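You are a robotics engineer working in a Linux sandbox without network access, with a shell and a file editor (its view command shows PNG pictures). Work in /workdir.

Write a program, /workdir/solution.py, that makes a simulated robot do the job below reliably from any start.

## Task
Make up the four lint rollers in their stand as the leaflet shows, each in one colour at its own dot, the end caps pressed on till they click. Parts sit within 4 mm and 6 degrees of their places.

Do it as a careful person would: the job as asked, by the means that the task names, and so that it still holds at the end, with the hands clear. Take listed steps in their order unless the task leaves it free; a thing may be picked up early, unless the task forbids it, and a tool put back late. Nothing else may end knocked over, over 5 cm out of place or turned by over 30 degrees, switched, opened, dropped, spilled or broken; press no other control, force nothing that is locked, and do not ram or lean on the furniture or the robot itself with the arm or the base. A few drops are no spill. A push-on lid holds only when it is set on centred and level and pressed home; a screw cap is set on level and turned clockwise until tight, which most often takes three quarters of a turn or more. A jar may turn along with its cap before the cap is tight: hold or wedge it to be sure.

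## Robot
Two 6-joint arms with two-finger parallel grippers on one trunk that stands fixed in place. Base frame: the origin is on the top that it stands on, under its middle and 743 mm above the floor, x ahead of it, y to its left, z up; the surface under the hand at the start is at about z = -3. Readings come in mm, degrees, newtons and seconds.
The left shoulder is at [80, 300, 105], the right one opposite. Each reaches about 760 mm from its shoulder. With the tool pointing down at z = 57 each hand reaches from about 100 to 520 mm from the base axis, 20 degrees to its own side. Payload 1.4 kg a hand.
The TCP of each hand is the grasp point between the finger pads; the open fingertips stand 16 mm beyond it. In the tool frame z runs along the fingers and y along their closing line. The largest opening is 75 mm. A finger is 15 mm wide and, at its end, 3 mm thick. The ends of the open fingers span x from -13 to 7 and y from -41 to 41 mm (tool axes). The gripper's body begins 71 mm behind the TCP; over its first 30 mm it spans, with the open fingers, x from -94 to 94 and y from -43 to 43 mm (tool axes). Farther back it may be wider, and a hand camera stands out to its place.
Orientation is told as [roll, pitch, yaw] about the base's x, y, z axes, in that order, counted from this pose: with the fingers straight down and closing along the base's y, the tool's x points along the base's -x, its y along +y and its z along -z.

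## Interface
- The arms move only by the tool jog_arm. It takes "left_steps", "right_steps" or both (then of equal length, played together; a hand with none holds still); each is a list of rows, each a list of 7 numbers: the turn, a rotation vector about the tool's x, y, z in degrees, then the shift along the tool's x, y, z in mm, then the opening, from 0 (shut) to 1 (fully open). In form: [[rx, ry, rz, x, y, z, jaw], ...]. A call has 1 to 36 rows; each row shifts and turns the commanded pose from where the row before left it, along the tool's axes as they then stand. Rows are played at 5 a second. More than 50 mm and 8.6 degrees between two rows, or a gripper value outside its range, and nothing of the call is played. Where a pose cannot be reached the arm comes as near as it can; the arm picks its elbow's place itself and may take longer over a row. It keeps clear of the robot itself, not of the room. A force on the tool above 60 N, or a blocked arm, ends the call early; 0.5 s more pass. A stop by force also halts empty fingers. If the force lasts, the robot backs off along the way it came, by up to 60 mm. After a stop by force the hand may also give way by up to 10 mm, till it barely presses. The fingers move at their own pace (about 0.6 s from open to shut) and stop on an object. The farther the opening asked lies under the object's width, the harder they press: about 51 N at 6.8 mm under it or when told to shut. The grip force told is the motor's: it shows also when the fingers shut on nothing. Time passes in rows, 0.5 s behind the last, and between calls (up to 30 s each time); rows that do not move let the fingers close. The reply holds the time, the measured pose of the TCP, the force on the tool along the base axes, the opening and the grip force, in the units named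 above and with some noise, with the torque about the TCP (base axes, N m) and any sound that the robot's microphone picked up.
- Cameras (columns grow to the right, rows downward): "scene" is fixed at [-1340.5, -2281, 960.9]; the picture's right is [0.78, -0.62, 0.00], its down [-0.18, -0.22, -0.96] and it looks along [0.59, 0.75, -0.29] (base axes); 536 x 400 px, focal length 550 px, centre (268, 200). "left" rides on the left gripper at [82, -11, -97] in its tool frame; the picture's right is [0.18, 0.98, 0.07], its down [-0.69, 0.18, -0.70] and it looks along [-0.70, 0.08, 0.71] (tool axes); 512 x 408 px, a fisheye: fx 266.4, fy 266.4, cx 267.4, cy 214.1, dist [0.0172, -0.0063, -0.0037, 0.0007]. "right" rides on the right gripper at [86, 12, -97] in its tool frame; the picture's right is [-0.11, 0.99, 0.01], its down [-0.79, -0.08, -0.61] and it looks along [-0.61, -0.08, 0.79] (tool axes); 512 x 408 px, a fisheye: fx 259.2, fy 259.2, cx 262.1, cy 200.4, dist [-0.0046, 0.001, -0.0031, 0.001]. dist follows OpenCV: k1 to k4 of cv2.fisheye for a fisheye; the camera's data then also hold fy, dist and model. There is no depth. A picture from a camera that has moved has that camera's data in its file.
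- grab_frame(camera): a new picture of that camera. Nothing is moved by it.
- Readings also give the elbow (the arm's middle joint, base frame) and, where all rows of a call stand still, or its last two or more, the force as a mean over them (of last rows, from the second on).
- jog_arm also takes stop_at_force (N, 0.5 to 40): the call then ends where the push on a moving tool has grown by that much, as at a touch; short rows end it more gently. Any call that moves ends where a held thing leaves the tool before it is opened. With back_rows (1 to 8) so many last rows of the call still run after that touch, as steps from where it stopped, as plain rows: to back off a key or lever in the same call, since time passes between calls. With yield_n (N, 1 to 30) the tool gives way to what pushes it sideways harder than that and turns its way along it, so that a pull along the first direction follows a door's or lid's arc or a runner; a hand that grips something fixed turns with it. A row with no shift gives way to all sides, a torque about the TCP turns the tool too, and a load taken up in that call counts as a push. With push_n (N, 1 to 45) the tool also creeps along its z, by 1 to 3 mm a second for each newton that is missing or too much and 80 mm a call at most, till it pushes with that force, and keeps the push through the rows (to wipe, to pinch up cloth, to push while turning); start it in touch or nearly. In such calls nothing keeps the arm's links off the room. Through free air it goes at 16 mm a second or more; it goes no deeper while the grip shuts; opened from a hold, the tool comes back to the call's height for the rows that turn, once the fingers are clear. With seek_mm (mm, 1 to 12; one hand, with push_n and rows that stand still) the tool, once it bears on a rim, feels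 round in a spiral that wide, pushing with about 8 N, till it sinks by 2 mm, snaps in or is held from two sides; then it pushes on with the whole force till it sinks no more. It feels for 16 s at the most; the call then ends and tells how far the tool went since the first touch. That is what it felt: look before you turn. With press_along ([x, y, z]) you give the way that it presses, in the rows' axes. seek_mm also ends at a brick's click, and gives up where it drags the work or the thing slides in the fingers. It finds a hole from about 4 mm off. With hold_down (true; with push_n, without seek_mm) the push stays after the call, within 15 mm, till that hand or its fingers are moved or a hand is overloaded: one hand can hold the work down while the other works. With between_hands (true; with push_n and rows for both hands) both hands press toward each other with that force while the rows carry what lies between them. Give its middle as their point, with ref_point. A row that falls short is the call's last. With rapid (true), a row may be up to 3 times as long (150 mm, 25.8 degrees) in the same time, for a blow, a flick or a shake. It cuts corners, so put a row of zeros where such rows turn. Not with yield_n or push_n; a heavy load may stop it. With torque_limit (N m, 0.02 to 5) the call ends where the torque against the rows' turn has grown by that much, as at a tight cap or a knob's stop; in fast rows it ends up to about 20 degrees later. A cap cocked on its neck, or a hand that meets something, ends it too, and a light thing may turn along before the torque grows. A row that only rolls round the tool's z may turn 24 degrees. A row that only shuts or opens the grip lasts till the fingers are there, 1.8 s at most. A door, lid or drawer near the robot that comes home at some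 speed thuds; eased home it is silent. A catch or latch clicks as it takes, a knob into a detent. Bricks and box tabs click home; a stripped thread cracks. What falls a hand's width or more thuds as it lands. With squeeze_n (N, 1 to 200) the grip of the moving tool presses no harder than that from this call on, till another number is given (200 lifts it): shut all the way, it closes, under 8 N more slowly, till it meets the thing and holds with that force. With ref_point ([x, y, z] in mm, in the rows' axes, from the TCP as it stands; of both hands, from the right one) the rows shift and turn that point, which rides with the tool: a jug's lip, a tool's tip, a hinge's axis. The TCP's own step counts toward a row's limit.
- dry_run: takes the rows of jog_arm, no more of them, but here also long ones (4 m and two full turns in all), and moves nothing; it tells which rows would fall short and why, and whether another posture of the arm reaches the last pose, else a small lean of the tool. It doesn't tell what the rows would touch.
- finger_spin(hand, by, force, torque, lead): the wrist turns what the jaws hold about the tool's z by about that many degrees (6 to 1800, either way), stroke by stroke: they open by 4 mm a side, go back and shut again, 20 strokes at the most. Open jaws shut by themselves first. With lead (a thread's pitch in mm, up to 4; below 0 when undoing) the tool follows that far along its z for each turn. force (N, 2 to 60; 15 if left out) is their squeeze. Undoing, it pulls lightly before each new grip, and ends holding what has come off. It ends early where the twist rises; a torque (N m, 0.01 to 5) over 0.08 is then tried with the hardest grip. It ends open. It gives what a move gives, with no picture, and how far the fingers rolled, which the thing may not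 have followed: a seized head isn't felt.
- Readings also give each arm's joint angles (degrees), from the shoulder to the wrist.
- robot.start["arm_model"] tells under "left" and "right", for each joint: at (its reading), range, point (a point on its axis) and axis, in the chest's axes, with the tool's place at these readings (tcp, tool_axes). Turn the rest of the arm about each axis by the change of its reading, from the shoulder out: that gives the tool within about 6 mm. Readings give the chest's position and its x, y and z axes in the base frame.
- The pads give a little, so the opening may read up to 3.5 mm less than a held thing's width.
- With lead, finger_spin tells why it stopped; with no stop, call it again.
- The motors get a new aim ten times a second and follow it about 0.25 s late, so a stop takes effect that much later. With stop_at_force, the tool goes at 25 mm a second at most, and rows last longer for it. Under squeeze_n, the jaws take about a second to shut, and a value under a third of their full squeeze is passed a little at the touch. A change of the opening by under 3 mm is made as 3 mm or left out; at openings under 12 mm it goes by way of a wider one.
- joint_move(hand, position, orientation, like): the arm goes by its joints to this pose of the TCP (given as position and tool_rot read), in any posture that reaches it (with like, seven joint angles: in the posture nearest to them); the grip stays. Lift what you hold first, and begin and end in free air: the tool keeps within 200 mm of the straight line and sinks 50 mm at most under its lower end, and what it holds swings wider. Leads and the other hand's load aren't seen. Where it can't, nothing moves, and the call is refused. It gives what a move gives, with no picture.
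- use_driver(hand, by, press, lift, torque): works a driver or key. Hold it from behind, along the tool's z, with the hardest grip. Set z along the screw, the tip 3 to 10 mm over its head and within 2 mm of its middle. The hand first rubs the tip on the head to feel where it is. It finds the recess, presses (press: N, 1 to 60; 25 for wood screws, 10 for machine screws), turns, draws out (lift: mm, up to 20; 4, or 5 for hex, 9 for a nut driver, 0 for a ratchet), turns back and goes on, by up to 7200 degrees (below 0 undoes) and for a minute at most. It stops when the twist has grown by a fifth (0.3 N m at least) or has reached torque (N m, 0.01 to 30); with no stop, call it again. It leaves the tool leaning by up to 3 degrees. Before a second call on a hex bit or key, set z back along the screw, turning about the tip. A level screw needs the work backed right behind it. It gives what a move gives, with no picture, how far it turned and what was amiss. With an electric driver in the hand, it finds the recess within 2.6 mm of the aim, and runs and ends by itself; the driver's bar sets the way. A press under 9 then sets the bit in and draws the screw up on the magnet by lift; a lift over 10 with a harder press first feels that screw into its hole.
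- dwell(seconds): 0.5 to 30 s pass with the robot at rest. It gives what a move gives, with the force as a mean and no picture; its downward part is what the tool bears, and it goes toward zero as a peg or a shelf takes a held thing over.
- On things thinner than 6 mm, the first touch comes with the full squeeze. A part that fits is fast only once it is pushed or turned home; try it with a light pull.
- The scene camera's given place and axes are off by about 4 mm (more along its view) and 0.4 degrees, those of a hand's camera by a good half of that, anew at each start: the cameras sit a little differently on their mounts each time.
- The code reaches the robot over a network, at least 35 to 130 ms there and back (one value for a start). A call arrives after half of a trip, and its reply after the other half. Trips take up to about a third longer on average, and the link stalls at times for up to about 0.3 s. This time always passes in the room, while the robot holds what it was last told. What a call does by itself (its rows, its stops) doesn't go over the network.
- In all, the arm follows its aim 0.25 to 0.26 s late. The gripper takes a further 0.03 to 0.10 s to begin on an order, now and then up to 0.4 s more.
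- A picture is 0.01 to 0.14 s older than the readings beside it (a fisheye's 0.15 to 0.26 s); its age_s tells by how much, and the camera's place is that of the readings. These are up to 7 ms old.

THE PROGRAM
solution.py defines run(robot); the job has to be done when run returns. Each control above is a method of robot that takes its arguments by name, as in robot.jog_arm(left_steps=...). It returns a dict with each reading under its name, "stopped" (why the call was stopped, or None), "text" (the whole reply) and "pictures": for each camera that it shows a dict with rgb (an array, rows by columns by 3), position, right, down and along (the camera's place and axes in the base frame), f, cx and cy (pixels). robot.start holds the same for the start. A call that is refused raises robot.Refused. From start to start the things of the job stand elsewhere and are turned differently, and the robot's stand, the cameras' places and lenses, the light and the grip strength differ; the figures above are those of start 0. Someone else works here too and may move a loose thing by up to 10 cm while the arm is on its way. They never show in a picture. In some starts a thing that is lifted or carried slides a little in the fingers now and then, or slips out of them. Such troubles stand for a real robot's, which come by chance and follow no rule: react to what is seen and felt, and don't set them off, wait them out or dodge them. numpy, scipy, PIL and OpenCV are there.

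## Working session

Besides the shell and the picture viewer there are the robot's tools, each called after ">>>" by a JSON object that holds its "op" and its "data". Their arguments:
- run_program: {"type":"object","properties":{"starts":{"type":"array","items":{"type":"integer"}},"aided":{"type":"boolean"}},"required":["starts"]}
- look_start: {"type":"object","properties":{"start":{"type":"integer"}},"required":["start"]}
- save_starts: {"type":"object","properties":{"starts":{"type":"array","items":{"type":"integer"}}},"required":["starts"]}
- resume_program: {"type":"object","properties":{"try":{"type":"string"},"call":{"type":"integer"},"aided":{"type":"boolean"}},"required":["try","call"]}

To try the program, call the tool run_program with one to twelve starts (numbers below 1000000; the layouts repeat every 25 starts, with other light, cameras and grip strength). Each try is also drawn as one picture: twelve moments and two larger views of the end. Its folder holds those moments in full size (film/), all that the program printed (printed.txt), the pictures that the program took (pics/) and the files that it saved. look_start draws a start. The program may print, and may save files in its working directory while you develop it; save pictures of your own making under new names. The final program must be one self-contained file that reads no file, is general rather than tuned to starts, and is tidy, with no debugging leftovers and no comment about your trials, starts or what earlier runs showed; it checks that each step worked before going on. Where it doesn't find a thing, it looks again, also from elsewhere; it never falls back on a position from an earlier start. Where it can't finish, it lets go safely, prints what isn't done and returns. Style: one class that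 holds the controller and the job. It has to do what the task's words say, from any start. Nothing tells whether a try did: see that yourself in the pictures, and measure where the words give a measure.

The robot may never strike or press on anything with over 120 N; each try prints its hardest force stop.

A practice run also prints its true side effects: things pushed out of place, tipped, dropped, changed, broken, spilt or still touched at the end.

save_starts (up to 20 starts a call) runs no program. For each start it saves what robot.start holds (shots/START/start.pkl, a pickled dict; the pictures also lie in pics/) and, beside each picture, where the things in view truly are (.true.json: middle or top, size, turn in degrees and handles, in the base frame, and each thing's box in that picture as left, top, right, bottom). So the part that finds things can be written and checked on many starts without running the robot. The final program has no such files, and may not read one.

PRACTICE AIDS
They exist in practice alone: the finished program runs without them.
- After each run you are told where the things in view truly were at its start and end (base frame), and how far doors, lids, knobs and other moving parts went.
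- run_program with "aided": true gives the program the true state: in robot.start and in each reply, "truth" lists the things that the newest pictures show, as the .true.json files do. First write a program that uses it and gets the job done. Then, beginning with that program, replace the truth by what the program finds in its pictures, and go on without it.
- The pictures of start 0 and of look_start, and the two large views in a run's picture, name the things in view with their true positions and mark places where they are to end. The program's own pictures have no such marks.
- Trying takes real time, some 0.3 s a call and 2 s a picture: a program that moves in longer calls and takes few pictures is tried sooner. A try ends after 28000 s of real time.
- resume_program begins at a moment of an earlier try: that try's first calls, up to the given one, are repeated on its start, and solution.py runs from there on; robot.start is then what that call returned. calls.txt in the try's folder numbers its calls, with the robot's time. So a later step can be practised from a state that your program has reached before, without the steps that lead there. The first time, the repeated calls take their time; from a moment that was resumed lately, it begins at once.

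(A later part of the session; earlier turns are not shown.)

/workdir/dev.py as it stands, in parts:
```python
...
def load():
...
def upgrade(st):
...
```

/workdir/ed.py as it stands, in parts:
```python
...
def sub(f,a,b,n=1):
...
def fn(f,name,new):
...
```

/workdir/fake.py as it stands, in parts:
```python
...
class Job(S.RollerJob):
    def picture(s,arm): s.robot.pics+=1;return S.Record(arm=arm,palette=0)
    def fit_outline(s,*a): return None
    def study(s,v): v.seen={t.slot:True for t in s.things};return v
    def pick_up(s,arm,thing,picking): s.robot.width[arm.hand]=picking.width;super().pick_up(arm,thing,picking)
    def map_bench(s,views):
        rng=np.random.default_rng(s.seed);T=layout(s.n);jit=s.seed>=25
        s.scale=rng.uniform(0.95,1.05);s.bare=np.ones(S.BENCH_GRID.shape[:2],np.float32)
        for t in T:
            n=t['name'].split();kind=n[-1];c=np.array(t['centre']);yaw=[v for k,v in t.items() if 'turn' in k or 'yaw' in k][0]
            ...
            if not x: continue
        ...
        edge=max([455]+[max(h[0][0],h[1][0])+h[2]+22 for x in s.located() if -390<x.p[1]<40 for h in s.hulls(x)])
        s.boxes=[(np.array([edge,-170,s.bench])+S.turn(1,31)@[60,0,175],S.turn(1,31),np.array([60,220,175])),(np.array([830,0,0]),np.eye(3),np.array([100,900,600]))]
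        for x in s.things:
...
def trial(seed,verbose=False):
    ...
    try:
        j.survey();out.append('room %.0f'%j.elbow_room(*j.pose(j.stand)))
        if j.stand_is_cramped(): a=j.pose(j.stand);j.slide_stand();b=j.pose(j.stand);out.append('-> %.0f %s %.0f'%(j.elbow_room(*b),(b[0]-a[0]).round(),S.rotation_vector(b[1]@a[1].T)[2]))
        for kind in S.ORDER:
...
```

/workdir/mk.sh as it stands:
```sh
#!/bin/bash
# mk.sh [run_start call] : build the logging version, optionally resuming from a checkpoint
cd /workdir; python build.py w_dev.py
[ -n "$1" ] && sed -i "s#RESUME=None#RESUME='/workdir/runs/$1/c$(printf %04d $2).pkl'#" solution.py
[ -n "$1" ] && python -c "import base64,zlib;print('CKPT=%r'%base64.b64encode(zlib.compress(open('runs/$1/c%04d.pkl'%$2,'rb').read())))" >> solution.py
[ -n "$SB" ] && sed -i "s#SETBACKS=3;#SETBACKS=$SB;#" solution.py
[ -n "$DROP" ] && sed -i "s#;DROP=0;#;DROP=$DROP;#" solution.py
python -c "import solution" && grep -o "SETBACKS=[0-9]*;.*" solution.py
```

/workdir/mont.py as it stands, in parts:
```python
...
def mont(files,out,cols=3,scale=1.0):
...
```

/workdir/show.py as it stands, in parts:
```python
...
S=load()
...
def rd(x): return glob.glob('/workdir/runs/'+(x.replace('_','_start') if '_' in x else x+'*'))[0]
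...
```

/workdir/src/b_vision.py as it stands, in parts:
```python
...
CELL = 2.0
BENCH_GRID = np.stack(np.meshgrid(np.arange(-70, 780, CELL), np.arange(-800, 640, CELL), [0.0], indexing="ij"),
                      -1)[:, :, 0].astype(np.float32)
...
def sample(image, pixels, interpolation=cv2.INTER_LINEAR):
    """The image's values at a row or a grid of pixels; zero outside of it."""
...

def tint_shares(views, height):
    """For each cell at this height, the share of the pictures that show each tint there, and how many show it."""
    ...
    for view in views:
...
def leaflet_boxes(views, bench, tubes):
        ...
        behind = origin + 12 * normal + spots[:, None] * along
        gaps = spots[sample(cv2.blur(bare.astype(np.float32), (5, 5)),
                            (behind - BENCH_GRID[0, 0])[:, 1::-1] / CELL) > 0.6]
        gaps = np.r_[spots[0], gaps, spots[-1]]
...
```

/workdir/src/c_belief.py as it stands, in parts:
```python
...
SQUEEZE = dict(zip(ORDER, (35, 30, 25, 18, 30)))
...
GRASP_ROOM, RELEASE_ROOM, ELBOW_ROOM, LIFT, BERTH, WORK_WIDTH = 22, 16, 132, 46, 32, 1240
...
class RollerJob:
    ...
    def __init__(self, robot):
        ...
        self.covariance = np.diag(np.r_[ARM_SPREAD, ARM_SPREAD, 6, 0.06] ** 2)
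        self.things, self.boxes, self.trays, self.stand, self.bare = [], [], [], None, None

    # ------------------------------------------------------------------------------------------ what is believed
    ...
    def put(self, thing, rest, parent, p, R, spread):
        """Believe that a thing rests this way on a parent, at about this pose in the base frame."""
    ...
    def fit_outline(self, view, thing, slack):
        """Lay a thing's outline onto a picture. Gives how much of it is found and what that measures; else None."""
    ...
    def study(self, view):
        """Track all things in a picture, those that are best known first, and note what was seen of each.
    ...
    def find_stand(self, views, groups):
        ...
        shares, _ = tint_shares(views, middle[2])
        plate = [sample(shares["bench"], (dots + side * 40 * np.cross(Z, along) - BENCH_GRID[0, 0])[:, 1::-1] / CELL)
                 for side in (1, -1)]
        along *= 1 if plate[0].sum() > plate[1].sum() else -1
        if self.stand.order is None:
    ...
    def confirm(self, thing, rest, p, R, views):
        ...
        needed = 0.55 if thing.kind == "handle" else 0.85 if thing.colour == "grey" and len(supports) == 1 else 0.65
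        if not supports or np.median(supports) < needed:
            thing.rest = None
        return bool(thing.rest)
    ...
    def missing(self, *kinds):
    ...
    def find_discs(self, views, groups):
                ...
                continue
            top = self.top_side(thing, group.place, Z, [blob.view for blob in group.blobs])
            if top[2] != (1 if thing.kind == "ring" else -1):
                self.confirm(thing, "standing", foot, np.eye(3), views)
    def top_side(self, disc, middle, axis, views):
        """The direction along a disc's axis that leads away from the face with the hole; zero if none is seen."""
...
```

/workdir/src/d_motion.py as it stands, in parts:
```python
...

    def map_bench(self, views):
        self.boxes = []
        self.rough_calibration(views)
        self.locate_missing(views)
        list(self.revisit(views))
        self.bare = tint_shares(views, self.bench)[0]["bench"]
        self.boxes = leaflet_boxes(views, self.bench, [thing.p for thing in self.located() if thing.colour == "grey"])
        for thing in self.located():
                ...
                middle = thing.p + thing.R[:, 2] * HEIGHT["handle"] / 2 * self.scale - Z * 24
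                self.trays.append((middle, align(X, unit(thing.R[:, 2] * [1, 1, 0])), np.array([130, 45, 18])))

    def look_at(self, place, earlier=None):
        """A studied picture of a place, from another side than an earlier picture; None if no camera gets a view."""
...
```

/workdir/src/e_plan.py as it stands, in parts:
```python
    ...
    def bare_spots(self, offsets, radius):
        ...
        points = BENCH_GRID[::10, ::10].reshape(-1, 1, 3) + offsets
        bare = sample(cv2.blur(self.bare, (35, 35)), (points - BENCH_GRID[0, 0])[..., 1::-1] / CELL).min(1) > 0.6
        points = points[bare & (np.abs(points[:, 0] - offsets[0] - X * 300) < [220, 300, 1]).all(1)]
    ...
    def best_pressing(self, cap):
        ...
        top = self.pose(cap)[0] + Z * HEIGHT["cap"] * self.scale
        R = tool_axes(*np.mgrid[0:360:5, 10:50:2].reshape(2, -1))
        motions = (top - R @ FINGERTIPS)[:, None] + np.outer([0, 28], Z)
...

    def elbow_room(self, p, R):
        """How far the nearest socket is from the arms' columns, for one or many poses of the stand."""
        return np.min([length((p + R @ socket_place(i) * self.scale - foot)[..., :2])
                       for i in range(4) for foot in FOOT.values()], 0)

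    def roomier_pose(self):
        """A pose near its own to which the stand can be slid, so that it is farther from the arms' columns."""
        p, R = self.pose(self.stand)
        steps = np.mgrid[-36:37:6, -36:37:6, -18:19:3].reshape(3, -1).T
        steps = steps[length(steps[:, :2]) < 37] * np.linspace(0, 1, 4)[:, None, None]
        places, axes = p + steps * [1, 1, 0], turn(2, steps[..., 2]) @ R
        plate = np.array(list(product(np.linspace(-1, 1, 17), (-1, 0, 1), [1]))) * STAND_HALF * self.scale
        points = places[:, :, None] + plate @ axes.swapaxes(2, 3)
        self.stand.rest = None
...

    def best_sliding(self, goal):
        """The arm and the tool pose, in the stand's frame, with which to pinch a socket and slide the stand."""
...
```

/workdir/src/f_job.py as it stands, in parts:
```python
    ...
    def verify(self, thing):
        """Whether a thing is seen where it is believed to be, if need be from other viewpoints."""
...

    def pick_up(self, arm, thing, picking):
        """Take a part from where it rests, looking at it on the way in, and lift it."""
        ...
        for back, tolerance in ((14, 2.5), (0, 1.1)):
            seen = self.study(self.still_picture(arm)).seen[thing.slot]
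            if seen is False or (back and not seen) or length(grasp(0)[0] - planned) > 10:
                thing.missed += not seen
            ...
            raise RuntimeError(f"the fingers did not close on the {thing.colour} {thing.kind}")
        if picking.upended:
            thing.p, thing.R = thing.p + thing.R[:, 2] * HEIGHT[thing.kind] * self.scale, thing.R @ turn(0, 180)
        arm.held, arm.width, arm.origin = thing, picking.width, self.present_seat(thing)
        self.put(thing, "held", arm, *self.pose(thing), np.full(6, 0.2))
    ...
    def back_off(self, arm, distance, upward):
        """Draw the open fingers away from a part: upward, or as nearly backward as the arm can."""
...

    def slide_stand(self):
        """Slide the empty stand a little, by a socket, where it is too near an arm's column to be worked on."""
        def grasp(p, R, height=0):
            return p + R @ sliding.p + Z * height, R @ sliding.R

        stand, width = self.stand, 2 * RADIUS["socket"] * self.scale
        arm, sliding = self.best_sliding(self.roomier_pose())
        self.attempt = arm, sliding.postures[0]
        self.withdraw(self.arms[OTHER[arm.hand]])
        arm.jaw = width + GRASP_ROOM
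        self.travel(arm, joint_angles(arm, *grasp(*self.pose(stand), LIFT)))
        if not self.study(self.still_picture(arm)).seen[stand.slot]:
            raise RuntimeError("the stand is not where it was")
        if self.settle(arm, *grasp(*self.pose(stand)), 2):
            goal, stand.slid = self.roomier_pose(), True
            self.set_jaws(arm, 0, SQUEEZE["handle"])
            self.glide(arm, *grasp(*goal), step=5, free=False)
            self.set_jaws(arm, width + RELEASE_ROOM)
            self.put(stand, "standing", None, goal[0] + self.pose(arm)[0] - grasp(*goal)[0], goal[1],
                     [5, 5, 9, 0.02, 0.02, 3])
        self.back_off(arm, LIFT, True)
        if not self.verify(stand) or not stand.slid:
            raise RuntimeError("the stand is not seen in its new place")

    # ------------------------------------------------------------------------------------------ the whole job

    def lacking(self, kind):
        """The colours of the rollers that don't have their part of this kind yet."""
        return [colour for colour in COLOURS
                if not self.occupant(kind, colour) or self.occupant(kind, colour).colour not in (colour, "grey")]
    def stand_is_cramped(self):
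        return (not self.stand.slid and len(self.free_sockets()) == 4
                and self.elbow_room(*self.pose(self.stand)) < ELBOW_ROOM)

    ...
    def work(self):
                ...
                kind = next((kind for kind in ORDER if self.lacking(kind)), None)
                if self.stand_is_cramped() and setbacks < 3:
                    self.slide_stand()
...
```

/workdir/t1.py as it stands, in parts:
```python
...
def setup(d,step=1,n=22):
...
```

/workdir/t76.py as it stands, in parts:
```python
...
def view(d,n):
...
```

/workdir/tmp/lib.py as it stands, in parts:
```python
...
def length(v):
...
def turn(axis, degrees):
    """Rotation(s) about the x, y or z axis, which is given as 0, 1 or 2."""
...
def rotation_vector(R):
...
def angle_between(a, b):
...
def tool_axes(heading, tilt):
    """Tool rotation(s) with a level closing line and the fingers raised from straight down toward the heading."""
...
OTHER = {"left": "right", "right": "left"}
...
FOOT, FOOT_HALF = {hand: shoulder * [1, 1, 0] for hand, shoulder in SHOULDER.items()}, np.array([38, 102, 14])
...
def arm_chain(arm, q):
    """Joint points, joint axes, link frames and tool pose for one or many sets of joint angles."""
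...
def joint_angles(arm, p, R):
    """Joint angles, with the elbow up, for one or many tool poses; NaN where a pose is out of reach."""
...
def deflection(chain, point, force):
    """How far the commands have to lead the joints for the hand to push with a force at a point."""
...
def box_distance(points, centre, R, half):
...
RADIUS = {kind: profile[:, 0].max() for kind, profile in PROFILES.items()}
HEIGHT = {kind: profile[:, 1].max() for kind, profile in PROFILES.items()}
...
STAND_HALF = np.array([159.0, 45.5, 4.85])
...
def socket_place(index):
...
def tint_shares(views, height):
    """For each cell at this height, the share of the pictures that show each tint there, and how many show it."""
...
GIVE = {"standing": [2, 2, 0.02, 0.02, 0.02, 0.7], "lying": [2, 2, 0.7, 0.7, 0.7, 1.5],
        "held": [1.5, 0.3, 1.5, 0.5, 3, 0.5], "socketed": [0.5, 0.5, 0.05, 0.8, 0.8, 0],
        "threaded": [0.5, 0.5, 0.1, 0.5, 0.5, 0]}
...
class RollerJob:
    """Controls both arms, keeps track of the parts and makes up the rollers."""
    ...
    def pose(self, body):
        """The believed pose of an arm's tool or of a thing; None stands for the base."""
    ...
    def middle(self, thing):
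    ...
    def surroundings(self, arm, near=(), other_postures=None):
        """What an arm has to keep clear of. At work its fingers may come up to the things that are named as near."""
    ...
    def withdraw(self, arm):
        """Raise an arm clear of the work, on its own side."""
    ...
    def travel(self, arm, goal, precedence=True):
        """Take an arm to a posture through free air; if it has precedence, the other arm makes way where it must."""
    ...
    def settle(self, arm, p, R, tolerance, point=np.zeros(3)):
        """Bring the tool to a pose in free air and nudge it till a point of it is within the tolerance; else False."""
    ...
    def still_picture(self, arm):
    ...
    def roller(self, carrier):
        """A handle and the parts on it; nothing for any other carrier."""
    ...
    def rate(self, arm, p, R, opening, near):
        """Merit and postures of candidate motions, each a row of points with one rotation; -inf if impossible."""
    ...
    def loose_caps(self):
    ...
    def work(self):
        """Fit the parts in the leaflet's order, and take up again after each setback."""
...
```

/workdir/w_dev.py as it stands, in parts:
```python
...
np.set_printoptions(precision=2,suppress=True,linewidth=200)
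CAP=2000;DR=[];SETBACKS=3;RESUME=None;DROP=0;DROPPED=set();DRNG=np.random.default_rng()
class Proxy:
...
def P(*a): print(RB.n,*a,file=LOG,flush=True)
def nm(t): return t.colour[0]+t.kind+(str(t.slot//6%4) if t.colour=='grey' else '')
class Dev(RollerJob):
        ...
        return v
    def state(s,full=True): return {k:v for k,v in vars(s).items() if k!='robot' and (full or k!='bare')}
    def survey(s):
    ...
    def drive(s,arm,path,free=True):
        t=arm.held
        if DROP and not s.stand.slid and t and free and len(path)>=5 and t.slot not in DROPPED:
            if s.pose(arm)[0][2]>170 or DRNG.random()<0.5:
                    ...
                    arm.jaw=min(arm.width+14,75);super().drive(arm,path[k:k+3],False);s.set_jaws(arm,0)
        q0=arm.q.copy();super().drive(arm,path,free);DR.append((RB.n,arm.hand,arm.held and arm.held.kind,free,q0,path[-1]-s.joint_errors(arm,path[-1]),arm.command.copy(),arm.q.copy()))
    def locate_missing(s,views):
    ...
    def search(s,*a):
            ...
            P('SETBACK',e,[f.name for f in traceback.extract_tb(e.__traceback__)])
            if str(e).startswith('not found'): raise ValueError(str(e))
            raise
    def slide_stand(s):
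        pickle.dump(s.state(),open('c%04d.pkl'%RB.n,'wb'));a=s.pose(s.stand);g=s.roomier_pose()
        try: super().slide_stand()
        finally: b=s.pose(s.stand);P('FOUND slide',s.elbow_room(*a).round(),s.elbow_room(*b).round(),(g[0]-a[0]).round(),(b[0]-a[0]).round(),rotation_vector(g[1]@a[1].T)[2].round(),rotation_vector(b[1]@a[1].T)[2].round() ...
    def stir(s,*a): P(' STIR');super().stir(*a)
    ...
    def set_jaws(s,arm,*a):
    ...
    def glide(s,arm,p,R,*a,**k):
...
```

```bash
cd /workdir && export OMP_NUM_THREADS=1; python why.py 031_31:124 129 134 142 143 | cut -c1-700; K=1 TOP=60 C=3 timeout 300 python show.py 031_31:124 129 134 142 143 153
```

```text
124 right [ 101. -244.  177.] [ -7. -29.  46.  70.   1.  23.] ocap(s) 1.00/0.58/28 S5; gcap(s) 0.96/0.64/27 S2; rring(s) 0.90/0.31/19 S7; oring(s) 0.88/0.31/14 S2; bstand(s) 0.11/0.67/52 S3; bhandle(l) 0.92/0.31/49 S5; ghandle(l) 0.53/0.27/17 S2; bstand(s) 0.12/0.71/59 S195
   moved play [ 0.07 -0.   -0.04  0.    0.07 -0.03] off [-0.72 -0.    0.17  3.06 -0.95 -1.45] mount [ 0.21  0.56 -1.76 -0.25 -0.05 -0.01]
129 right [ 115. -187.  177.] [49. -6. 31. 63.  0.  9.] ocap(s) 0.98/0.82/44 S2; gring(s) 0.83/1.00/43 S4; gcore(s) 0.94/0.53/75 S5; rring(s) 0.82/1.00/56 S6; oring(s) 0.81/1.00/44 S2; gcore(s) 0.88/0.92/91 S6; bstand(s) 0.09/0.73/47 S26; bcap(s) 0.93/1.00/42 S7; bstand(s) 0.10/0.71/51 S259
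   moved play [-0.02 -0.01 -0.02  0.1  -0.01 -0.01] off [-0.72  0.02  0.15  3.06 -0.97 -1.45] mount [ 0.23  0.55 -1.84 -0.23 -0.05 -0.01]
134 left [277. 213. 194.] [-27.  -7.  12.  68.  50.  67.] gcore(s) 0.70/0.95/89 S6; gcap(s) 0.96/0.69/23 S1; grefill(s) 0.98/0.83/170 S4; gcore(s) 0.81/0.85/80 S31; rcap(s) 1.00/0.45/17 S3; grefill(s) 0.94/0.91/162 S1; rring(s) 0.82/1.00/28 S7; oring(s) 0.87/1.00/27 S5; gcore(s) 0.92/0.48/70 S13; grefill(s) 1.00/0.42/58 S5; bstand(s) 0.63/0.98/186 S15; gcore(s) 0.82/0.86/82 S61
   moved bstand [24.3 12.  -0. ] 0.1 gcore [-3.4 -4.   0. ] 0.0 play [ 0.03  0.02 -0.    0.01  0.02 -0.06] off [-0.51  0.92 -0.13  1.04 -0.96  2.78] mount [-2.17  0.97  1.35 -0.17  0.21  0.07]
142 left [160. -95. 117.] [-73.  41. -29.  46.   5.   1.] ocap(s) 0.96/1.00/73 S3; gcap(s) 0.83/0.90/44 S2; rring(s) 0.89/1.00/58 S7; oring(s) 0.93/1.00/56 S5; bcap(s) 0.93/0.66/27 S3; bhandle(l) 0.94/0.67/79 S8; bstand(s) 0.81/0.64/430 S38; rhandle(l) 0.73/0.55/45 S19; ohandle(l) 0.95/0.56/55 S16; ghandle(l) 0.73/0.53/36 S3; bstand(s) 0.80/0.64/427 S40
   moved bstand [0.8 3.2 0.2] 0.1 play [-0.06 -0.03 -0.04 -0.09  0.   -0.06] off [-0.52  0.94 -0.15  1.08 -0.97  2.77] mount [-2.22  0.96  1.38 -0.17  0.21  0.07]
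143 left [ 142. -101.  118.] [-73.  40. -28.  46.  -2. -11.] ocap(s) 0.96/1.00/67 S7; gcap(s) 0.86/0.88/44 S1; rcap(s) 1.00/0.48/22 S2; rring(s) 0.88/0.90/50 S9; oring(s) 0.85/1.00/47 S7; bcap(s) 1.00/0.52/23 S1; bhandle(l) 0.94/0.65/77 S11; rhandle(l) 0.70/0.37/30 S5; ohandle(l) 1.00/0.29/30 S9; bstand(s) 0.34/0.61/174 S16; bstand(s) 0.30/0.62/155 S6
   moved play [-0.09 -0.01 -0.05 -0.17 -0.01 -0.05] off [-0.52  0.95 -0.18  1.12 -0.98  2.76] mount [-2.2   0.95  1.41 -0.16  0.2   0.07]
```

View /workdir/tmp/a.png

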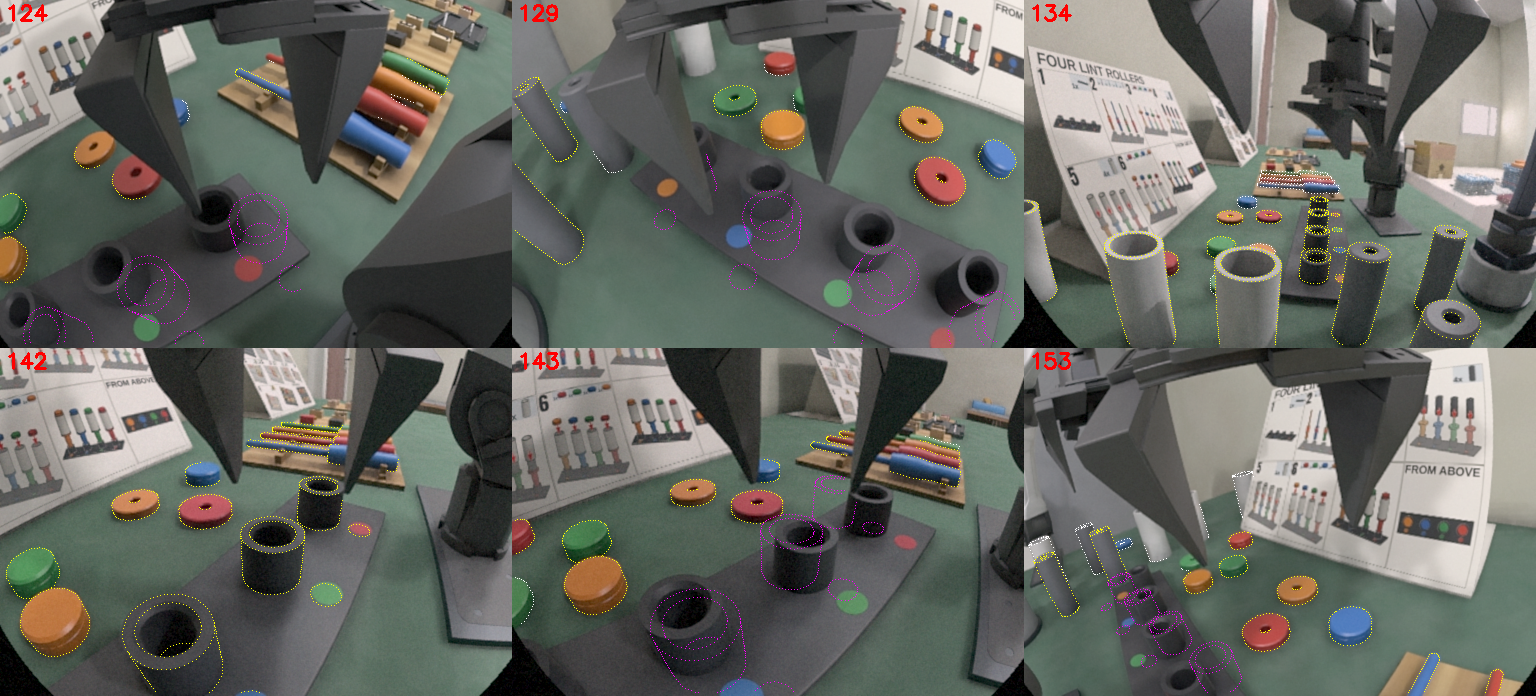

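```bash
cd /workdir && for d in runs/03[01]_start*; do echo $d $(grep -A1 'heard: snap' $d/log.txt | grep push | sed -E 's/.*push \[ *([-0-9]+)\.[0-9]* +([-0-9]+).*, ([-0-9.]+)\] .* ([-0-9]+)\.0$/(\1,\2) F\3 c\4;/'); done; cat > t90.py <<'E'
from show import *
j=S.RollerJob.__new__(S.RollerJob);vars(j).update(upgrade(pickle.load(open(rd(sys.argv[1])+'/c%04d.pkl'%int(sys.argv[2]),'rb'))));cap=j.loose_caps()[0]
top=j.pose(cap)[0]+S.Z*S.HEIGHT['cap']*j.scale;print(top);H,T=np.mgrid[0:360:5,0:76:2].reshape(2,-1);R=S.tool_axes(H,T)
motions=(top-R@S.FINGERTIPS)[:,None]+np.outer([0,28],S.Z);near=[t.slot for t in j.roller(cap.parent)]
for arm in j.arms.values():
    merit,q=j.rate(arm,motions,R,0,near);o={}
    for i in np.flatnonzero(merit>-np.inf):
        lead=S.deflection(S.arm_chain(arm,q[i,0]),top,-S.Z*30);lack=max(q[i,0,3]+lead[3]-87,0);m=merit[i]-S.length(lead)/8-lack/3
        if m>o.get(T[i]//4,[-99])[0]: o[T[i]//4]=(m,'%s tilt %d head %d m %.1f merit %.1f lack %.0f'%(arm.hand,T[i],H[i],m,merit[i],lack),q[i,0].round(),lead.round())
    for k in sorted(o): print(*o[k][1:])
E
OMP_NUM_THREADS=1 python t90.py 031_31 962
```

```text
runs/030_start34 (270,25) F19.4 c77; (280,-48) F17.4 c78; (299,-196) F18.5 c81; (288,-122) F15.4 c79;
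runs/030_start39 (254,-94) F27.3 c80; (261,-253) F22.3 c83; (250,-16) F22.5 c79; (259,-177) F22.6 c78;
runs/030_start40 (216,-250) F24.8 c87; (211,-182) F24.0 c75; (188,-26) F21.2 c79; (195,-98) F26.2 c81;
runs/030_start43 (201,-217) F28.3 c87; (213,-141) F24.4 c81; (208,-57) F26.6 c81; (217,18) F23.8 c79;
runs/030_start44 (225,-36) F25.2 c83; (229,-268) F26.2 c87; (213,-202) F21.4 c72; (223,-114) F24.5 c82;
runs/030_start6
runs/031_start25 (202,-193) F18.6 c69; (215,-259) F16.0 c87; (208,-109) F17.3 c72; (229,-22) F23.6 c82;
runs/031_start27 (285,-156) F21.8 c81; (286,-240) F20.8 c80; (284,-74) F14.8 c76; (284,7) F12.5 c74;
runs/031_start31 (202,-282) F15.4 c87; (231,-45) F19.4 c79; (210,-208) F18.7 c66; (219,-129) F15.2 c70;
runs/031_start41 (184,-102) F10.7 c79; (177,-29) F16.6 c78;
runs/031_start42 (276,-57) F25.4 c81; (271,13) F24.2 c81; (247,166) F22.6 c82; (254,94) F23.5 c81;
runs/031_start56 (201,-56) F11.3 c74; (220,-296) F19.6 c87; (209,-213) F15.8 c59; (207,-139) F17.8 c74;
[ 188.15 -280.42  218.69]
left tilt 58 head 295 m -2.3 merit 2.1 lack 0 [-80.  34. -36.  36. -12.  -9.] [-0. 12.  9. 32.  3. -0.]
left tilt 62 head 310 m -2.2 merit 2.1 lack 0 [-84.  35. -36.  35. -29. -19.] [-0. 12.  9. 30.  8.  0.]
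left tilt 66 head 320 m -2.1 merit 2.0 lack 0 [-87.  38. -38.  35. -41. -25.] [-0. 12.  9. 28. 11. -0.]
left tilt 68 head 320 m -2.2 merit 2.0 lack 0 [-87.  36. -33.  30. -42. -24.] [-0. 12.  9. 28. 10. -0.]
left tilt 74 head 235 m -2.2 merit 1.6 lack 0 [-63.  40. -36.  26.  59.  26.] [ -0.  12.   8.  24. -12.   0.]
right tilt 34 head 5 m -8.3 merit -1.4 lack 13 [  9. -43.  16.  83.   2.   3.] [ 0.  2.  6. 17. -1. -0.]
right tilt 38 head 5 m -5.7 merit 1.6 lack 14 [  9. -47.  19.  81.   2.   4.] [ 0.  2.  7. 20. -1. -0.]
right tilt 40 head 5 m -5.6 merit 1.9 lack 14 [ 10. -49.  20.  79.   3.   4.] [ 0.  2.  7. 22. -1. -0.]
right tilt 44 head 5 m -5.8 merit 2.0 lack 14 [ 11. -53.  22.  77.   4.   5.] [ 0.  2.  7. 24. -1. -0.]
right tilt 48 head 5 m -6.0 merit 2.2 lack 14 [ 14. -57.  25.  75.   6.   6.] [ 0.  2.  7. 27. -2. -0.]
right tilt 52 head 0 m -6.3 merit 1.8 lack 15 [ 41. -58.  26.  78.  31.  29.] [ 0.  2.  7. 23. -9.  0.]
right tilt 58 head 5 m -7.2 merit 1.1 lack 15 [ 55. -63.  29.  79.  40.  33.] [  0.   1.   7.  23. -12.  -0.]
```

```bash
cd /workdir && cat > e1.py <<'E'
from ed import *
fn('e_plan.py','elbow_room','''
    def elbow_room(self, p, R):
        """How far each socket is from the nearer of the arms' columns, for one or many poses of the stand."""
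        return np.min([[length((p + R @ socket_place(i) * self.scale - foot)[..., :2]) for i in range(4)]
                       for foot in FOOT.values()], 0)

    def dragged(self, socket, shift):
        """The stand's pose(s) when it is dragged by a socket at one end: it swings about a point toward the other."""
        p, R = self.pose(self.stand)
        lever = 1.67 * socket[0] * R[:, 0]
        axes = turn(2, np.degrees(np.arctan2(np.cross(lever, shift)[..., 2], (lever + shift) @ lever))) @ R
        return p + R @ socket + shift - axes @ socket, axes
''')
fn('e_plan.py','roomier_pose','''
    def best_drag(self, socket):
        """The shift of a socket that gives the arms room, while the stand stays near its place and meets nothing."""
        shifts = np.mgrid[-72:73:6, -72:73:6, :1].reshape(3, -1).T
        p, R = self.dragged(socket, shifts * np.linspace(0, 1, 4)[:, None, None])
        plate = np.array(list(product(np.linspace(-1, 1, 17), (-1, 0, 1), [1]))) * STAND_HALF * self.scale
        points = p[:, :, None] + plate @ R.swapaxes(2, 3)
        self.stand.rest = None
        shapes = self.surroundings(self.arms["left"]).shapes
        self.stand.rest = "standing"
        gaps = np.array([distance(points, *shape).min(2) for distance, shape, _ in shapes])
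        allowed = ((gaps >= np.minimum(gaps[:, :1] - 1, 10)).all((0, 1)) & (length(p[-1] - p[0]) < 36)
                   & (angle_between(R[-1, ..., 0], R[0, ..., 0]) < 20))
        merit = (np.minimum(self.elbow_room(p[-1], R[-1]).min(0), ELBOW_ROOM + 32) - length(shifts) / 10
                 - np.sum(np.maximum(35 - gaps[:, -1], 0) ** 2, 0) / 50)
        return shifts[np.where(allowed, merit, -np.inf).argmax()]
''')
fn('e_plan.py','best_sliding','''
    def best_pinching(self, socket):
        """The arm and the tool's rotation, in the stand's frame, with which to pinch a socket and drag the stand."""
        axes, ways = tool_axes(*np.mgrid[0:360:5, 0:40:5].reshape(2, -1)), []
        stages = self.pose(self.stand), self.dragged(socket, self.best_drag(socket))
        for arm in self.arms.values():
            (first, q), (last, _) = (self.rate(arm, p + R @ socket + np.outer([0, LIFT], Z), R @ axes,
                                               2 * RADIUS["socket"] + GRASP_ROOM, [self.stand.slot]) for p, R in stages)
            i = np.argmax(first + last)
            ways.append((first[i] + last[i], arm, Record(R=axes[i], postures=q[i])))
        if max(way[0] for way in ways) == -np.inf:
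            raise RuntimeError("neither arm can slide the stand")
        return max(ways, key=lambda way: way[0])[1:]
''')
fn('f_job.py','slide_stand','''
    def slide_stand(self):
        """Slide the empty stand a little, by its end socket, away from an arm that has no room to work there."""
        def grasp(p, R, height=0):
            return p + R @ socket + Z * height, R @ pinching.R

        stand, width = self.stand, 2 * RADIUS["socket"] * self.scale
        end = 3 * self.elbow_room(*self.pose(stand))[::3].argmin()
        socket = (socket_place(end) + Z * (HEIGHT["socket"] - 5)) * self.scale
        arm, pinching = self.best_pinching(socket)
        self.attempt = arm, pinching.postures[0]
        self.withdraw(self.arms[OTHER[arm.hand]])
        arm.jaw = width + GRASP_ROOM
        self.travel(arm, joint_angles(arm, *grasp(*self.pose(stand), LIFT)))
        if not self.study(self.still_picture(arm)).seen[stand.slot]:
            stand.missed += 1
            raise RuntimeError("the stand is not where it was")
        self.glide(arm, *grasp(*self.pose(stand), 30))
        if self.settle(arm, *grasp(*self.pose(stand)), 2):
            stand.slid, before = True, self.pose(arm)[0]
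            self.set_jaws(arm, 0, SQUEEZE["handle"])
            self.glide(arm, *grasp(*self.dragged(socket, self.best_drag(socket))), step=5, free=False)
            shift = (self.pose(arm)[0] - before) * [1, 1, 0]
            self.put(stand, "standing", None, *self.dragged(socket, shift), [5, 5, 9, 0.02, 0.02, 3])
            self.set_jaws(arm, width + GRASP_ROOM)
        self.back_off(arm, LIFT, True)
        if not stand.slid or not self.verify(stand):
            raise RuntimeError("the stand is not seen in its new place")
''')
sub('f_job.py','self.elbow_room(*self.pose(self.stand)) < ELBOW_ROOM','self.elbow_room(*self.pose(self.stand)).min() < ELBOW_ROOM')
sub('f_job.py','setbacks < 3','setbacks < 5')
sub('e_plan.py','np.mgrid[0:360:5, 10:50:2]','np.mgrid[0:360:5, 10:64:2]')
sub('c_belief.py','''            top = self.top_side(thing, group.place, Z, [blob.view for blob in group.blobs])
''','''            top = self.top_side(thing, group.place, Z, sorted(views, key=lambda view: length(view.p - foot))[:8])
''')
sub('f_job.py','''            seen = self.study(self.still_picture(arm)).seen[thing.slot]
            if seen is False''','''            view = self.study(self.still_picture(arm))
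            seen, axis = view.seen[thing.slot], self.pose(thing)[1][:, 2]
            if seen and thing.kind == "cap" and self.top_side(thing, self.middle(thing), axis, [view]) @ axis < 0:
                self.put(thing, "lying", None, *self.upended(thing), np.ones(6))
                self.glide(arm, *hover)
                raise RuntimeError(f"the {thing.colour} cap lies the other way round")
            if seen is False''')
sub('f_job.py','''        if picking.upended:
            thing.p, thing.R = thing.p + thing.R[:, 2] * HEIGHT[thing.kind] * self.scale, thing.R @ turn(0, 180)
''','''        if picking.upended:
            thing.p, thing.R = self.upended(thing)
''')
sub('f_job.py','''    def pick_up(self, arm, thing, picking):''','''    def upended(self, thing):
        """A part's pose on its parent, counted from its other end."""
        return thing.p + thing.R[:, 2] * HEIGHT[thing.kind] * self.scale, thing.R @ turn(0, 180)

    def pick_up(self, arm, thing, picking):''')
s=open('w_dev.py').read()
s=s.replace(";g=s.roomier_pose()","").replace("(g[0]-a[0]).round(),","").replace("rotation_vector(g[1]@a[1].T)[2].round(),","")
open('w_dev.py','w').write(s)
s=open('fake.py').read()
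s=s.replace("j.elbow_room(*j.pose(j.stand))","j.elbow_room(*j.pose(j.stand)).min()").replace("j.elbow_room(*b)","j.elbow_room(*b).min()").replace("np.array([edge,-170,s.bench])","np.array([edge,-215 if s.n==6 else -170,s.bench])")
open('fake.py','w').write(s)
E
python e1.py && SB=8 ./mk.sh && export OMP_NUM_THREADS=1 && cat > t91.py <<'E'
from t1 import *
from show import rd
from mont import mont
ims=[]
for a in sys.argv[1:]:
    L,j,views=setup(rd(a));j.map_bench(views);sh,tot=S.tint_shares(views,j.bench);print(a,[(t.kind,t.colour) for t in j.missing()])
    w=cv2.blur(sh['wood'],(41,41));tray=np.min([S.box_distance(S.BENCH_GRID+S.Z*j.bench,*b) for b in j.trays],0)<15
    ims.append((np.dstack([tray*1.,sh['bench']*.6,sh['wood']*.5+.5*(w>.2)])*255).astype(np.uint8)[::-1,::-1].copy())
mont(ims,'tmp/a.png',2,1)
E
(timeout 550 python fake.py 6 56 81 & timeout 550 python t91.py 031_41 031_31 031_42 030_34 030_39 031_25; wait)
```

```text
SETBACKS=8;RESUME=None;DROP=0;DROPPED=set();DRNG=np.random.default_rng()
031_41 []
031_31 [('stand', 'black')]
031_42 []
030_34 [('ring', 'green')]
030_39 []
031_25 []Traceback (most recent call last):
  File "/workdir/fake.py", line 73, in <module>
    for a in sys.argv[1:]: trial(int(a),len(sys.argv)==2)
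                           ~~~~~^^^^^^^^^^^^^^^^^^^^^^^^^
  File "/workdir/fake.py", line 66, in trial
    j.carry_out(m)
    ~~~~~~~~~~~^^^
  File "/workdir/tmp/lib.py", line 2186, in carry_out
    self.pick_up(move.arm, move.thing, move.picking)
    ~~~~~~~~~~~~^^^^^^^^^^^^^^^^^^^^^^^^^^^^^^^^^^^^
  File "/workdir/fake.py", line 35, in pick_up
    def pick_up(s,arm,thing,picking): s.robot.width[arm.hand]=picking.width;super().pick_up(arm,thing,picking)
                                                                            ~~~~~~~~~~~~~~~^^^^^^^^^^^^^^^^^^^
  File "/workdir/tmp/lib.py", line 1934, in pick_up
    if seen and thing.kind == "cap" and self.top_side(thing, self.middle(thing), axis, [view]) @ axis < 0:
                                        ~~~~~~~~~~~~~^^^^^^^^^^^^^^^^^^^^^^^^^^^^^^^^^^^^^^^^^
  File "/workdir/tmp/lib.py", line 1197, in top_side
    for view in self.revisit(views):
                ~~~~~~~~~~~~^^^^^^^
  File "/workdir/tmp/lib.py", line 1074, in revisit
    self.take_reading(view.reading)
                      ^^^^^^^^^^^^
AttributeError: 'types.SimpleNamespace' object has no attribute 'reading'
```

View /workdir/tmp/a.png

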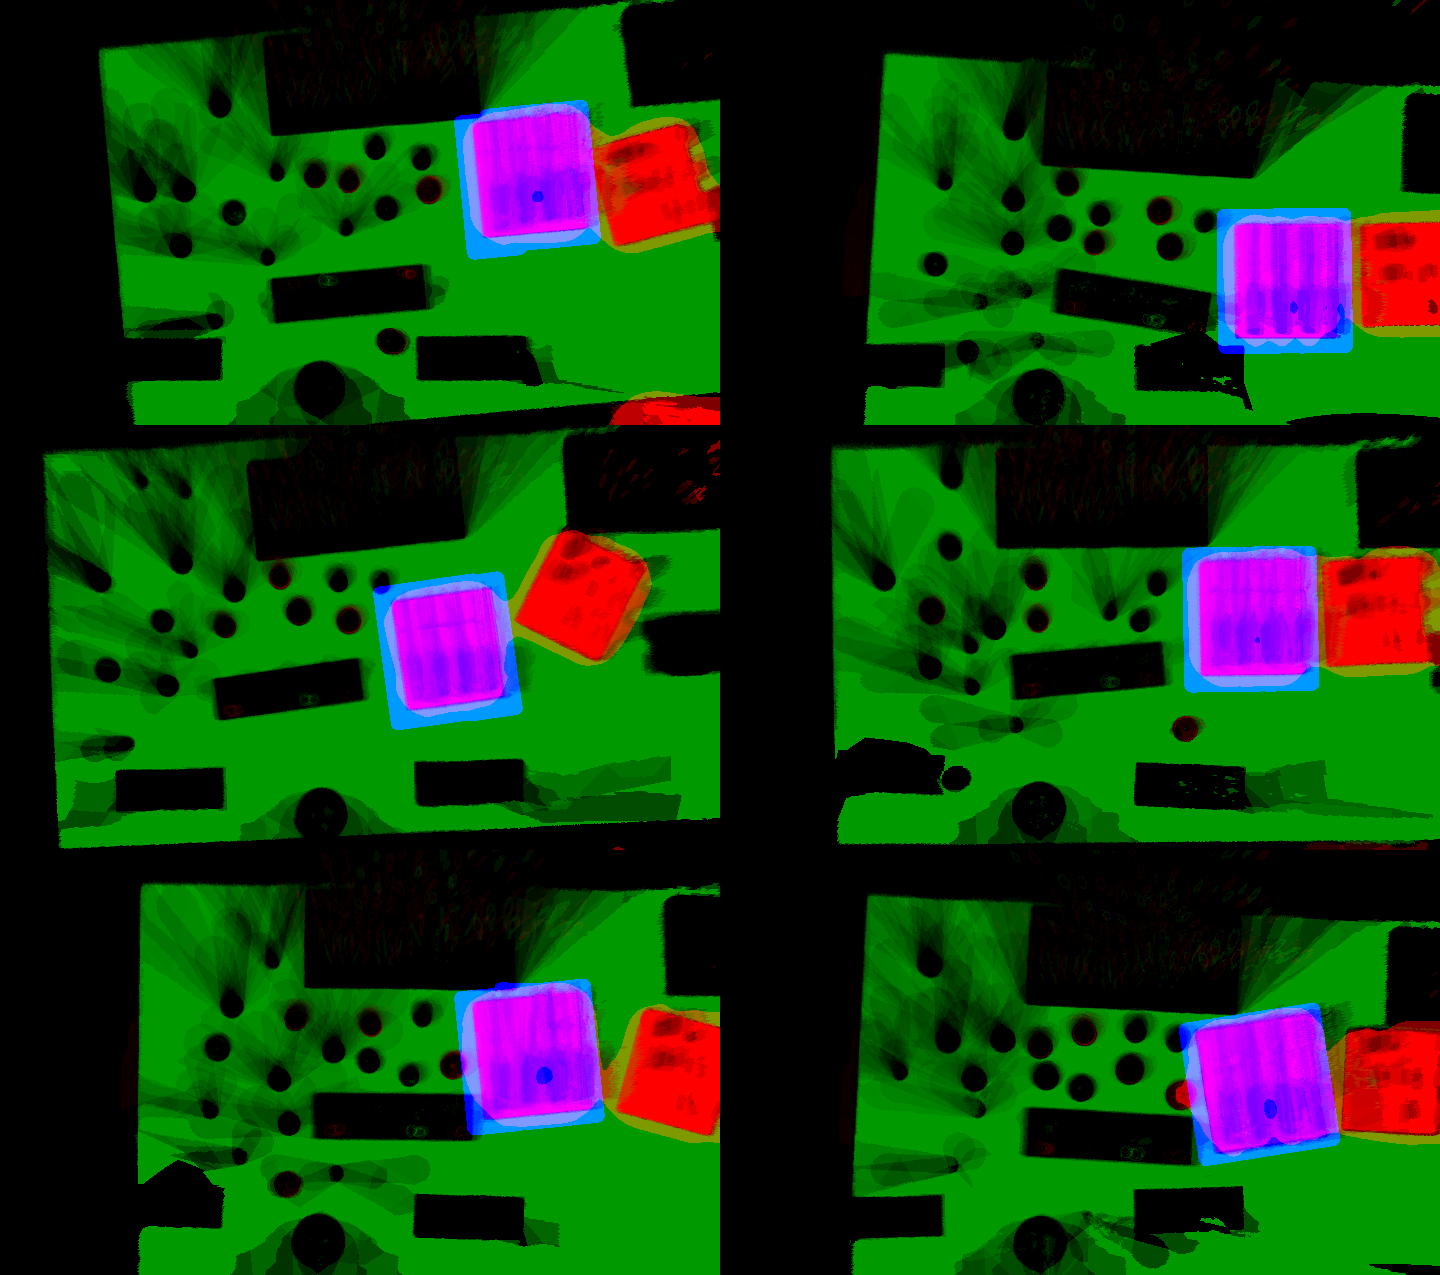

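```bash
cd /workdir && sed -n '/^def sample/,/^def /p' src/b_vision.py && cat > e1.py <<'E'
from ed import *
sub('d_motion.py','''    def map_bench(self, views):
''','''    def map_bench(self, views):
        """Find the parts, the bare bench, the leaflets, the handles' tray and the trays of other work."""
''')
sub('d_motion.py','''        self.bare = tint_shares(views, self.bench)[0]["bench"]
''','''        shares = tint_shares(views, self.bench)[0]
        self.bare, self.foreign = shares["bench"], cv2.blur(shares["wood"], (41, 41))
''')
sub('d_motion.py','''np.array([130, 45, 18])))
''','''np.array([130, 45, 18])))
                self.foreign[box_distance(BENCH_GRID, *self.trays[-1]) < 15] = 0
''')
sub('c_belief.py','''        self.things, self.boxes, self.trays, self.stand, self.bare = [], [], [], None, None
''','''        self.things, self.boxes, self.trays, self.stand = [], [], [], None
        self.bare, self.foreign = np.zeros((2,) + BENCH_GRID.shape[:2], np.float32)
''')
sub('c_belief.py','''        if not supports or np.median(supports) < needed:
''','''        foreign = thing.kind != "handle" and on_map(self.foreign, p[None])[0] > 0.35
        if foreign or not supports or np.median(supports) < needed:
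''')
sub('c_belief.py','''        plate = [sample(shares["bench"], (dots + side * 40 * np.cross(Z, along) - BENCH_GRID[0, 0])[:, 1::-1] / CELL)
                 for side in (1, -1)]
''','''        plate = [on_map(shares["bench"], dots + side * 40 * np.cross(Z, along)) for side in (1, -1)]
''')
sub('e_plan.py','''sample(cv2.blur(self.bare, (35, 35)), (points - BENCH_GRID[0, 0])[..., 1::-1] / CELL)''','''on_map(cv2.blur(self.bare, (35, 35)), points)''')
sub('b_vision.py','''sample(cv2.blur(bare.astype(np.float32), (5, 5)),
                            (behind - BENCH_GRID[0, 0])[:, 1::-1] / CELL)''','''on_map(cv2.blur(bare.astype(np.float32), (5, 5)), behind)''')
sub('b_vision.py','''def tint_shares(views, height):''','''def on_map(cells, points):
    """The values that a map of the bench has under some points."""
    return sample(cells, (points - BENCH_GRID[0, 0])[..., 1::-1] / CELL)


def tint_shares(views, height):''')
s=open('w_dev.py').read()
s=s.replace("(full or k!='bare')","(full or k not in('bare','foreign'))")
open('w_dev.py','w').write(s)
s=open('fake.py').read()
s=s.replace("    def fit_outline(s,*a): return None\n","    def fit_outline(s,*a): return None\n    def top_side(s,t,m,axis,v): return axis\n")
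open('fake.py','w').write(s)
E
python e1.py && grep -n 'def upgrade' -A12 dev.py; SB=8 ./mk.sh && export OMP_NUM_THREADS=1 && (timeout 550 python fake.py 6 56 81 & timeout 550 python fake.py 31 106 131; wait)
```

```text
def sample(image, pixels, interpolation=cv2.INTER_LINEAR):
    """The image's values at a row or a grid of pixels; zero outside of it."""
    grid = np.asarray(pixels, np.float32)
    values = cv2.remap(image, grid.reshape(-1, grid.shape[-2], 2), None, interpolation)
    return values.reshape(grid.shape[:-1] + image.shape[2:])


def develop(picture, mount, opening, palettes):
23:def upgrade(st):
24-    arms=list(st['arms'].values())
25-    if len(arms[0].errors)==30:
26-        c=st['covariance']
27-        for k in (60,30): c=np.insert(np.insert(c,[k]*6,0,0),[k]*6,0,1)
28-        st['covariance']=c;arms[1].slot=36
29-        for a in arms: a.errors=np.r_[a.errors,np.zeros(6)]
30-        for t in st['things']: t.slot+=12
31-    if len(arms[0].errors)==36:
32-        c=st['covariance']
33-        for k in (60,24): c=np.insert(np.insert(c,[k]*3,0,0),[k]*3,0,1)
34-        for k in (24,63): c[k:k+3,k:k+3]=0.09*np.eye(3)
35-        st['covariance']=c;arms[1].slot=39
SETBACKS=8;RESUME=None;DROP=0;DROPPED=set();DRNG=np.random.default_rng()
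31 85s 774 4064 room 97 -> 145 [19.  9.  0.] 14 | *r2.2 *r2.6 l3.8 l3.9 r3.0 r3.8 | r2.6 r2.8 *r1.5 r2.5 *r1.8 r2.8 | r2.8 l3.2 l4.0 l4.2 | r2.7 l3.2 l4.0 l4.2 | l4.5 l4.6 *l2.9 r3.9 *l3.1 r4.1
6 87s 733 3807 room 97 -> 152 [22.  3.  0.] 16 | *r2.2 *r2.6 l3.6 l3.9 r3.0 r3.4 | r2.9 r3.0 *r2.0 r3.0 r2.0 | r3.3 l3.3 l4.0 l4.2 | r2.7 l3.2 l4.0 l4.2 | r3.6 r3.6 r4.2 l4.5
106 78s 766 4067 room 115 -> 163 [19.  5.  0.] 14 | *r2.0 *r1.9 l4.1 l4.1 r3.3 r3.8 | r2.3 r2.8 *r2.4 l3.4 *l1.8 r2.8 | r4.1 r3.3 l3.7 l4.2 | l3.1 r3.3 l3.8 l3.9 | l4.4 r4.4 *l3.2 r4.2 *l3.1 r4.1
56 78s 785 4185 room 115 -> 163 [19.  5.  0.] 14 | *r2.2 *r1.4 l4.2 l4.1 r4.1 r3.8 | r2.5 l3.5 *r1.8 r2.8 *r2.0 r3.0 | r3.9 r3.2 l4.0 l4.2 | l3.1 r3.3 l3.8 l4.0 | l4.5 l4.6 *l3.1 r4.1 *l3.3 r4.3
81 70s 749 3960 room 115 -> 164 [19. -1.  0.] 14 | *r2.2 *r1.5 l4.0 l4.0 r4.0 r3.6 | r2.7 r3.1 l3.5 *r2.2 r3.2 | r3.7 r3.2 l3.7 l4.2 | l3.1 r3.1 l3.8 l3.9 | r4.4 l4.4 *l2.3 r4.3 *l3.2 r4.2
131 74s 712 3744 room 115 -> 164 [19.  5.  0.] 14 | *r2.2 l4.2 r3.1 r3.7 r2.5 | r2.2 r3.1 l3.2 *r2.0 r3.0 | r3.9 r3.2 l4.0 l4.2 | l3.1 r3.4 l3.8 l4.0 | r4.0 r4.2 l4.5 l4.6
```

```bash
cd /workdir && cat > e1.py <<'E'
import re
s=open('w_dev.py').read()
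a=s.index("        if DROP and not s.stand.slid");b=s.index("        q0=arm.q.copy()")
s=s[:a]+'''        if DROP and t and free and len(path)>=9 and t.slot not in DROPPED:
            DROPPED.add(t.slot)
            if DRNG.random()<DROP*dict(handle=.6,ring=.7,core=.8,refill=.8,cap=1)[t.kind]:
                k=DRNG.integers(4,min(len(path)-2,11));P('DROP',nm(t),arm_chain(arm,path[k+1]).p.round());jog=RB.r.jog_arm;jaw=min(arm.width+14,75)/75
                def drop(**kw):
                    for r in kw[arm.hand+'_steps'][k:]: r[6]=jaw
                    RB.n+=1;return jog(**kw)
                RB.jog_arm=drop
                try: super().drive(arm,path[:k+4],False)
                finally: del RB.jog_arm
                s.set_jaws(arm,0)
'''+s[b:]
s=s.replace("            if str(e).startswith('not found'): raise ValueError(str(e))\n            raise\n","""            if not str(e).startswith('not found'): raise
            for t in s.missing(): P('FOUND GIVE UP',nm(t));GONE.add(t.slot);DEAD.add(t.colour)
    def lacking(s,kind): return [c for c in super().lacking(kind) if c not in DEAD]
    def missing(s,*k): return [t for t in super().missing(*k) if t.slot not in GONE]
    def next_move(s,kind,colours):
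        try:
            m=super().next_move(kind,colours);TRIES.append(m.thing.slot)
            if TRIES.count(m.thing.slot)>9: raise RuntimeError('too many tries '+nm(m.thing))
            return m
        except (RuntimeError,IndexError) as e:
            pickle.dump(s.state(),open('c%04d.pkl'%RB.n,'wb'));P('FOUND GIVE UP',kind,colours,e)
            if DROP: DEAD.update([m.thing.colour] if 'tries' in str(e) and m.thing.colour!='grey' else colours)
            raise RuntimeError(str(e))
""")
s=s.replace("CAP=2000;","GONE=set();DEAD=set();TRIES=[];CAP=2400;")
open('w_dev.py','w').write(s)
s=open('dev.py').read()
s=s.replace("def upgrade(st):\n","def upgrade(st):\n    st.setdefault('foreign',np.zeros((9,9),np.float32))\n")
open('dev.py','w').write(s)
E
python e1.py && DROP=1 SB=80 ./mk.sh
```

```text
SETBACKS=80;RESUME=None;DROP=1;DROPPED=set();DRNG=np.random.default_rng()
```

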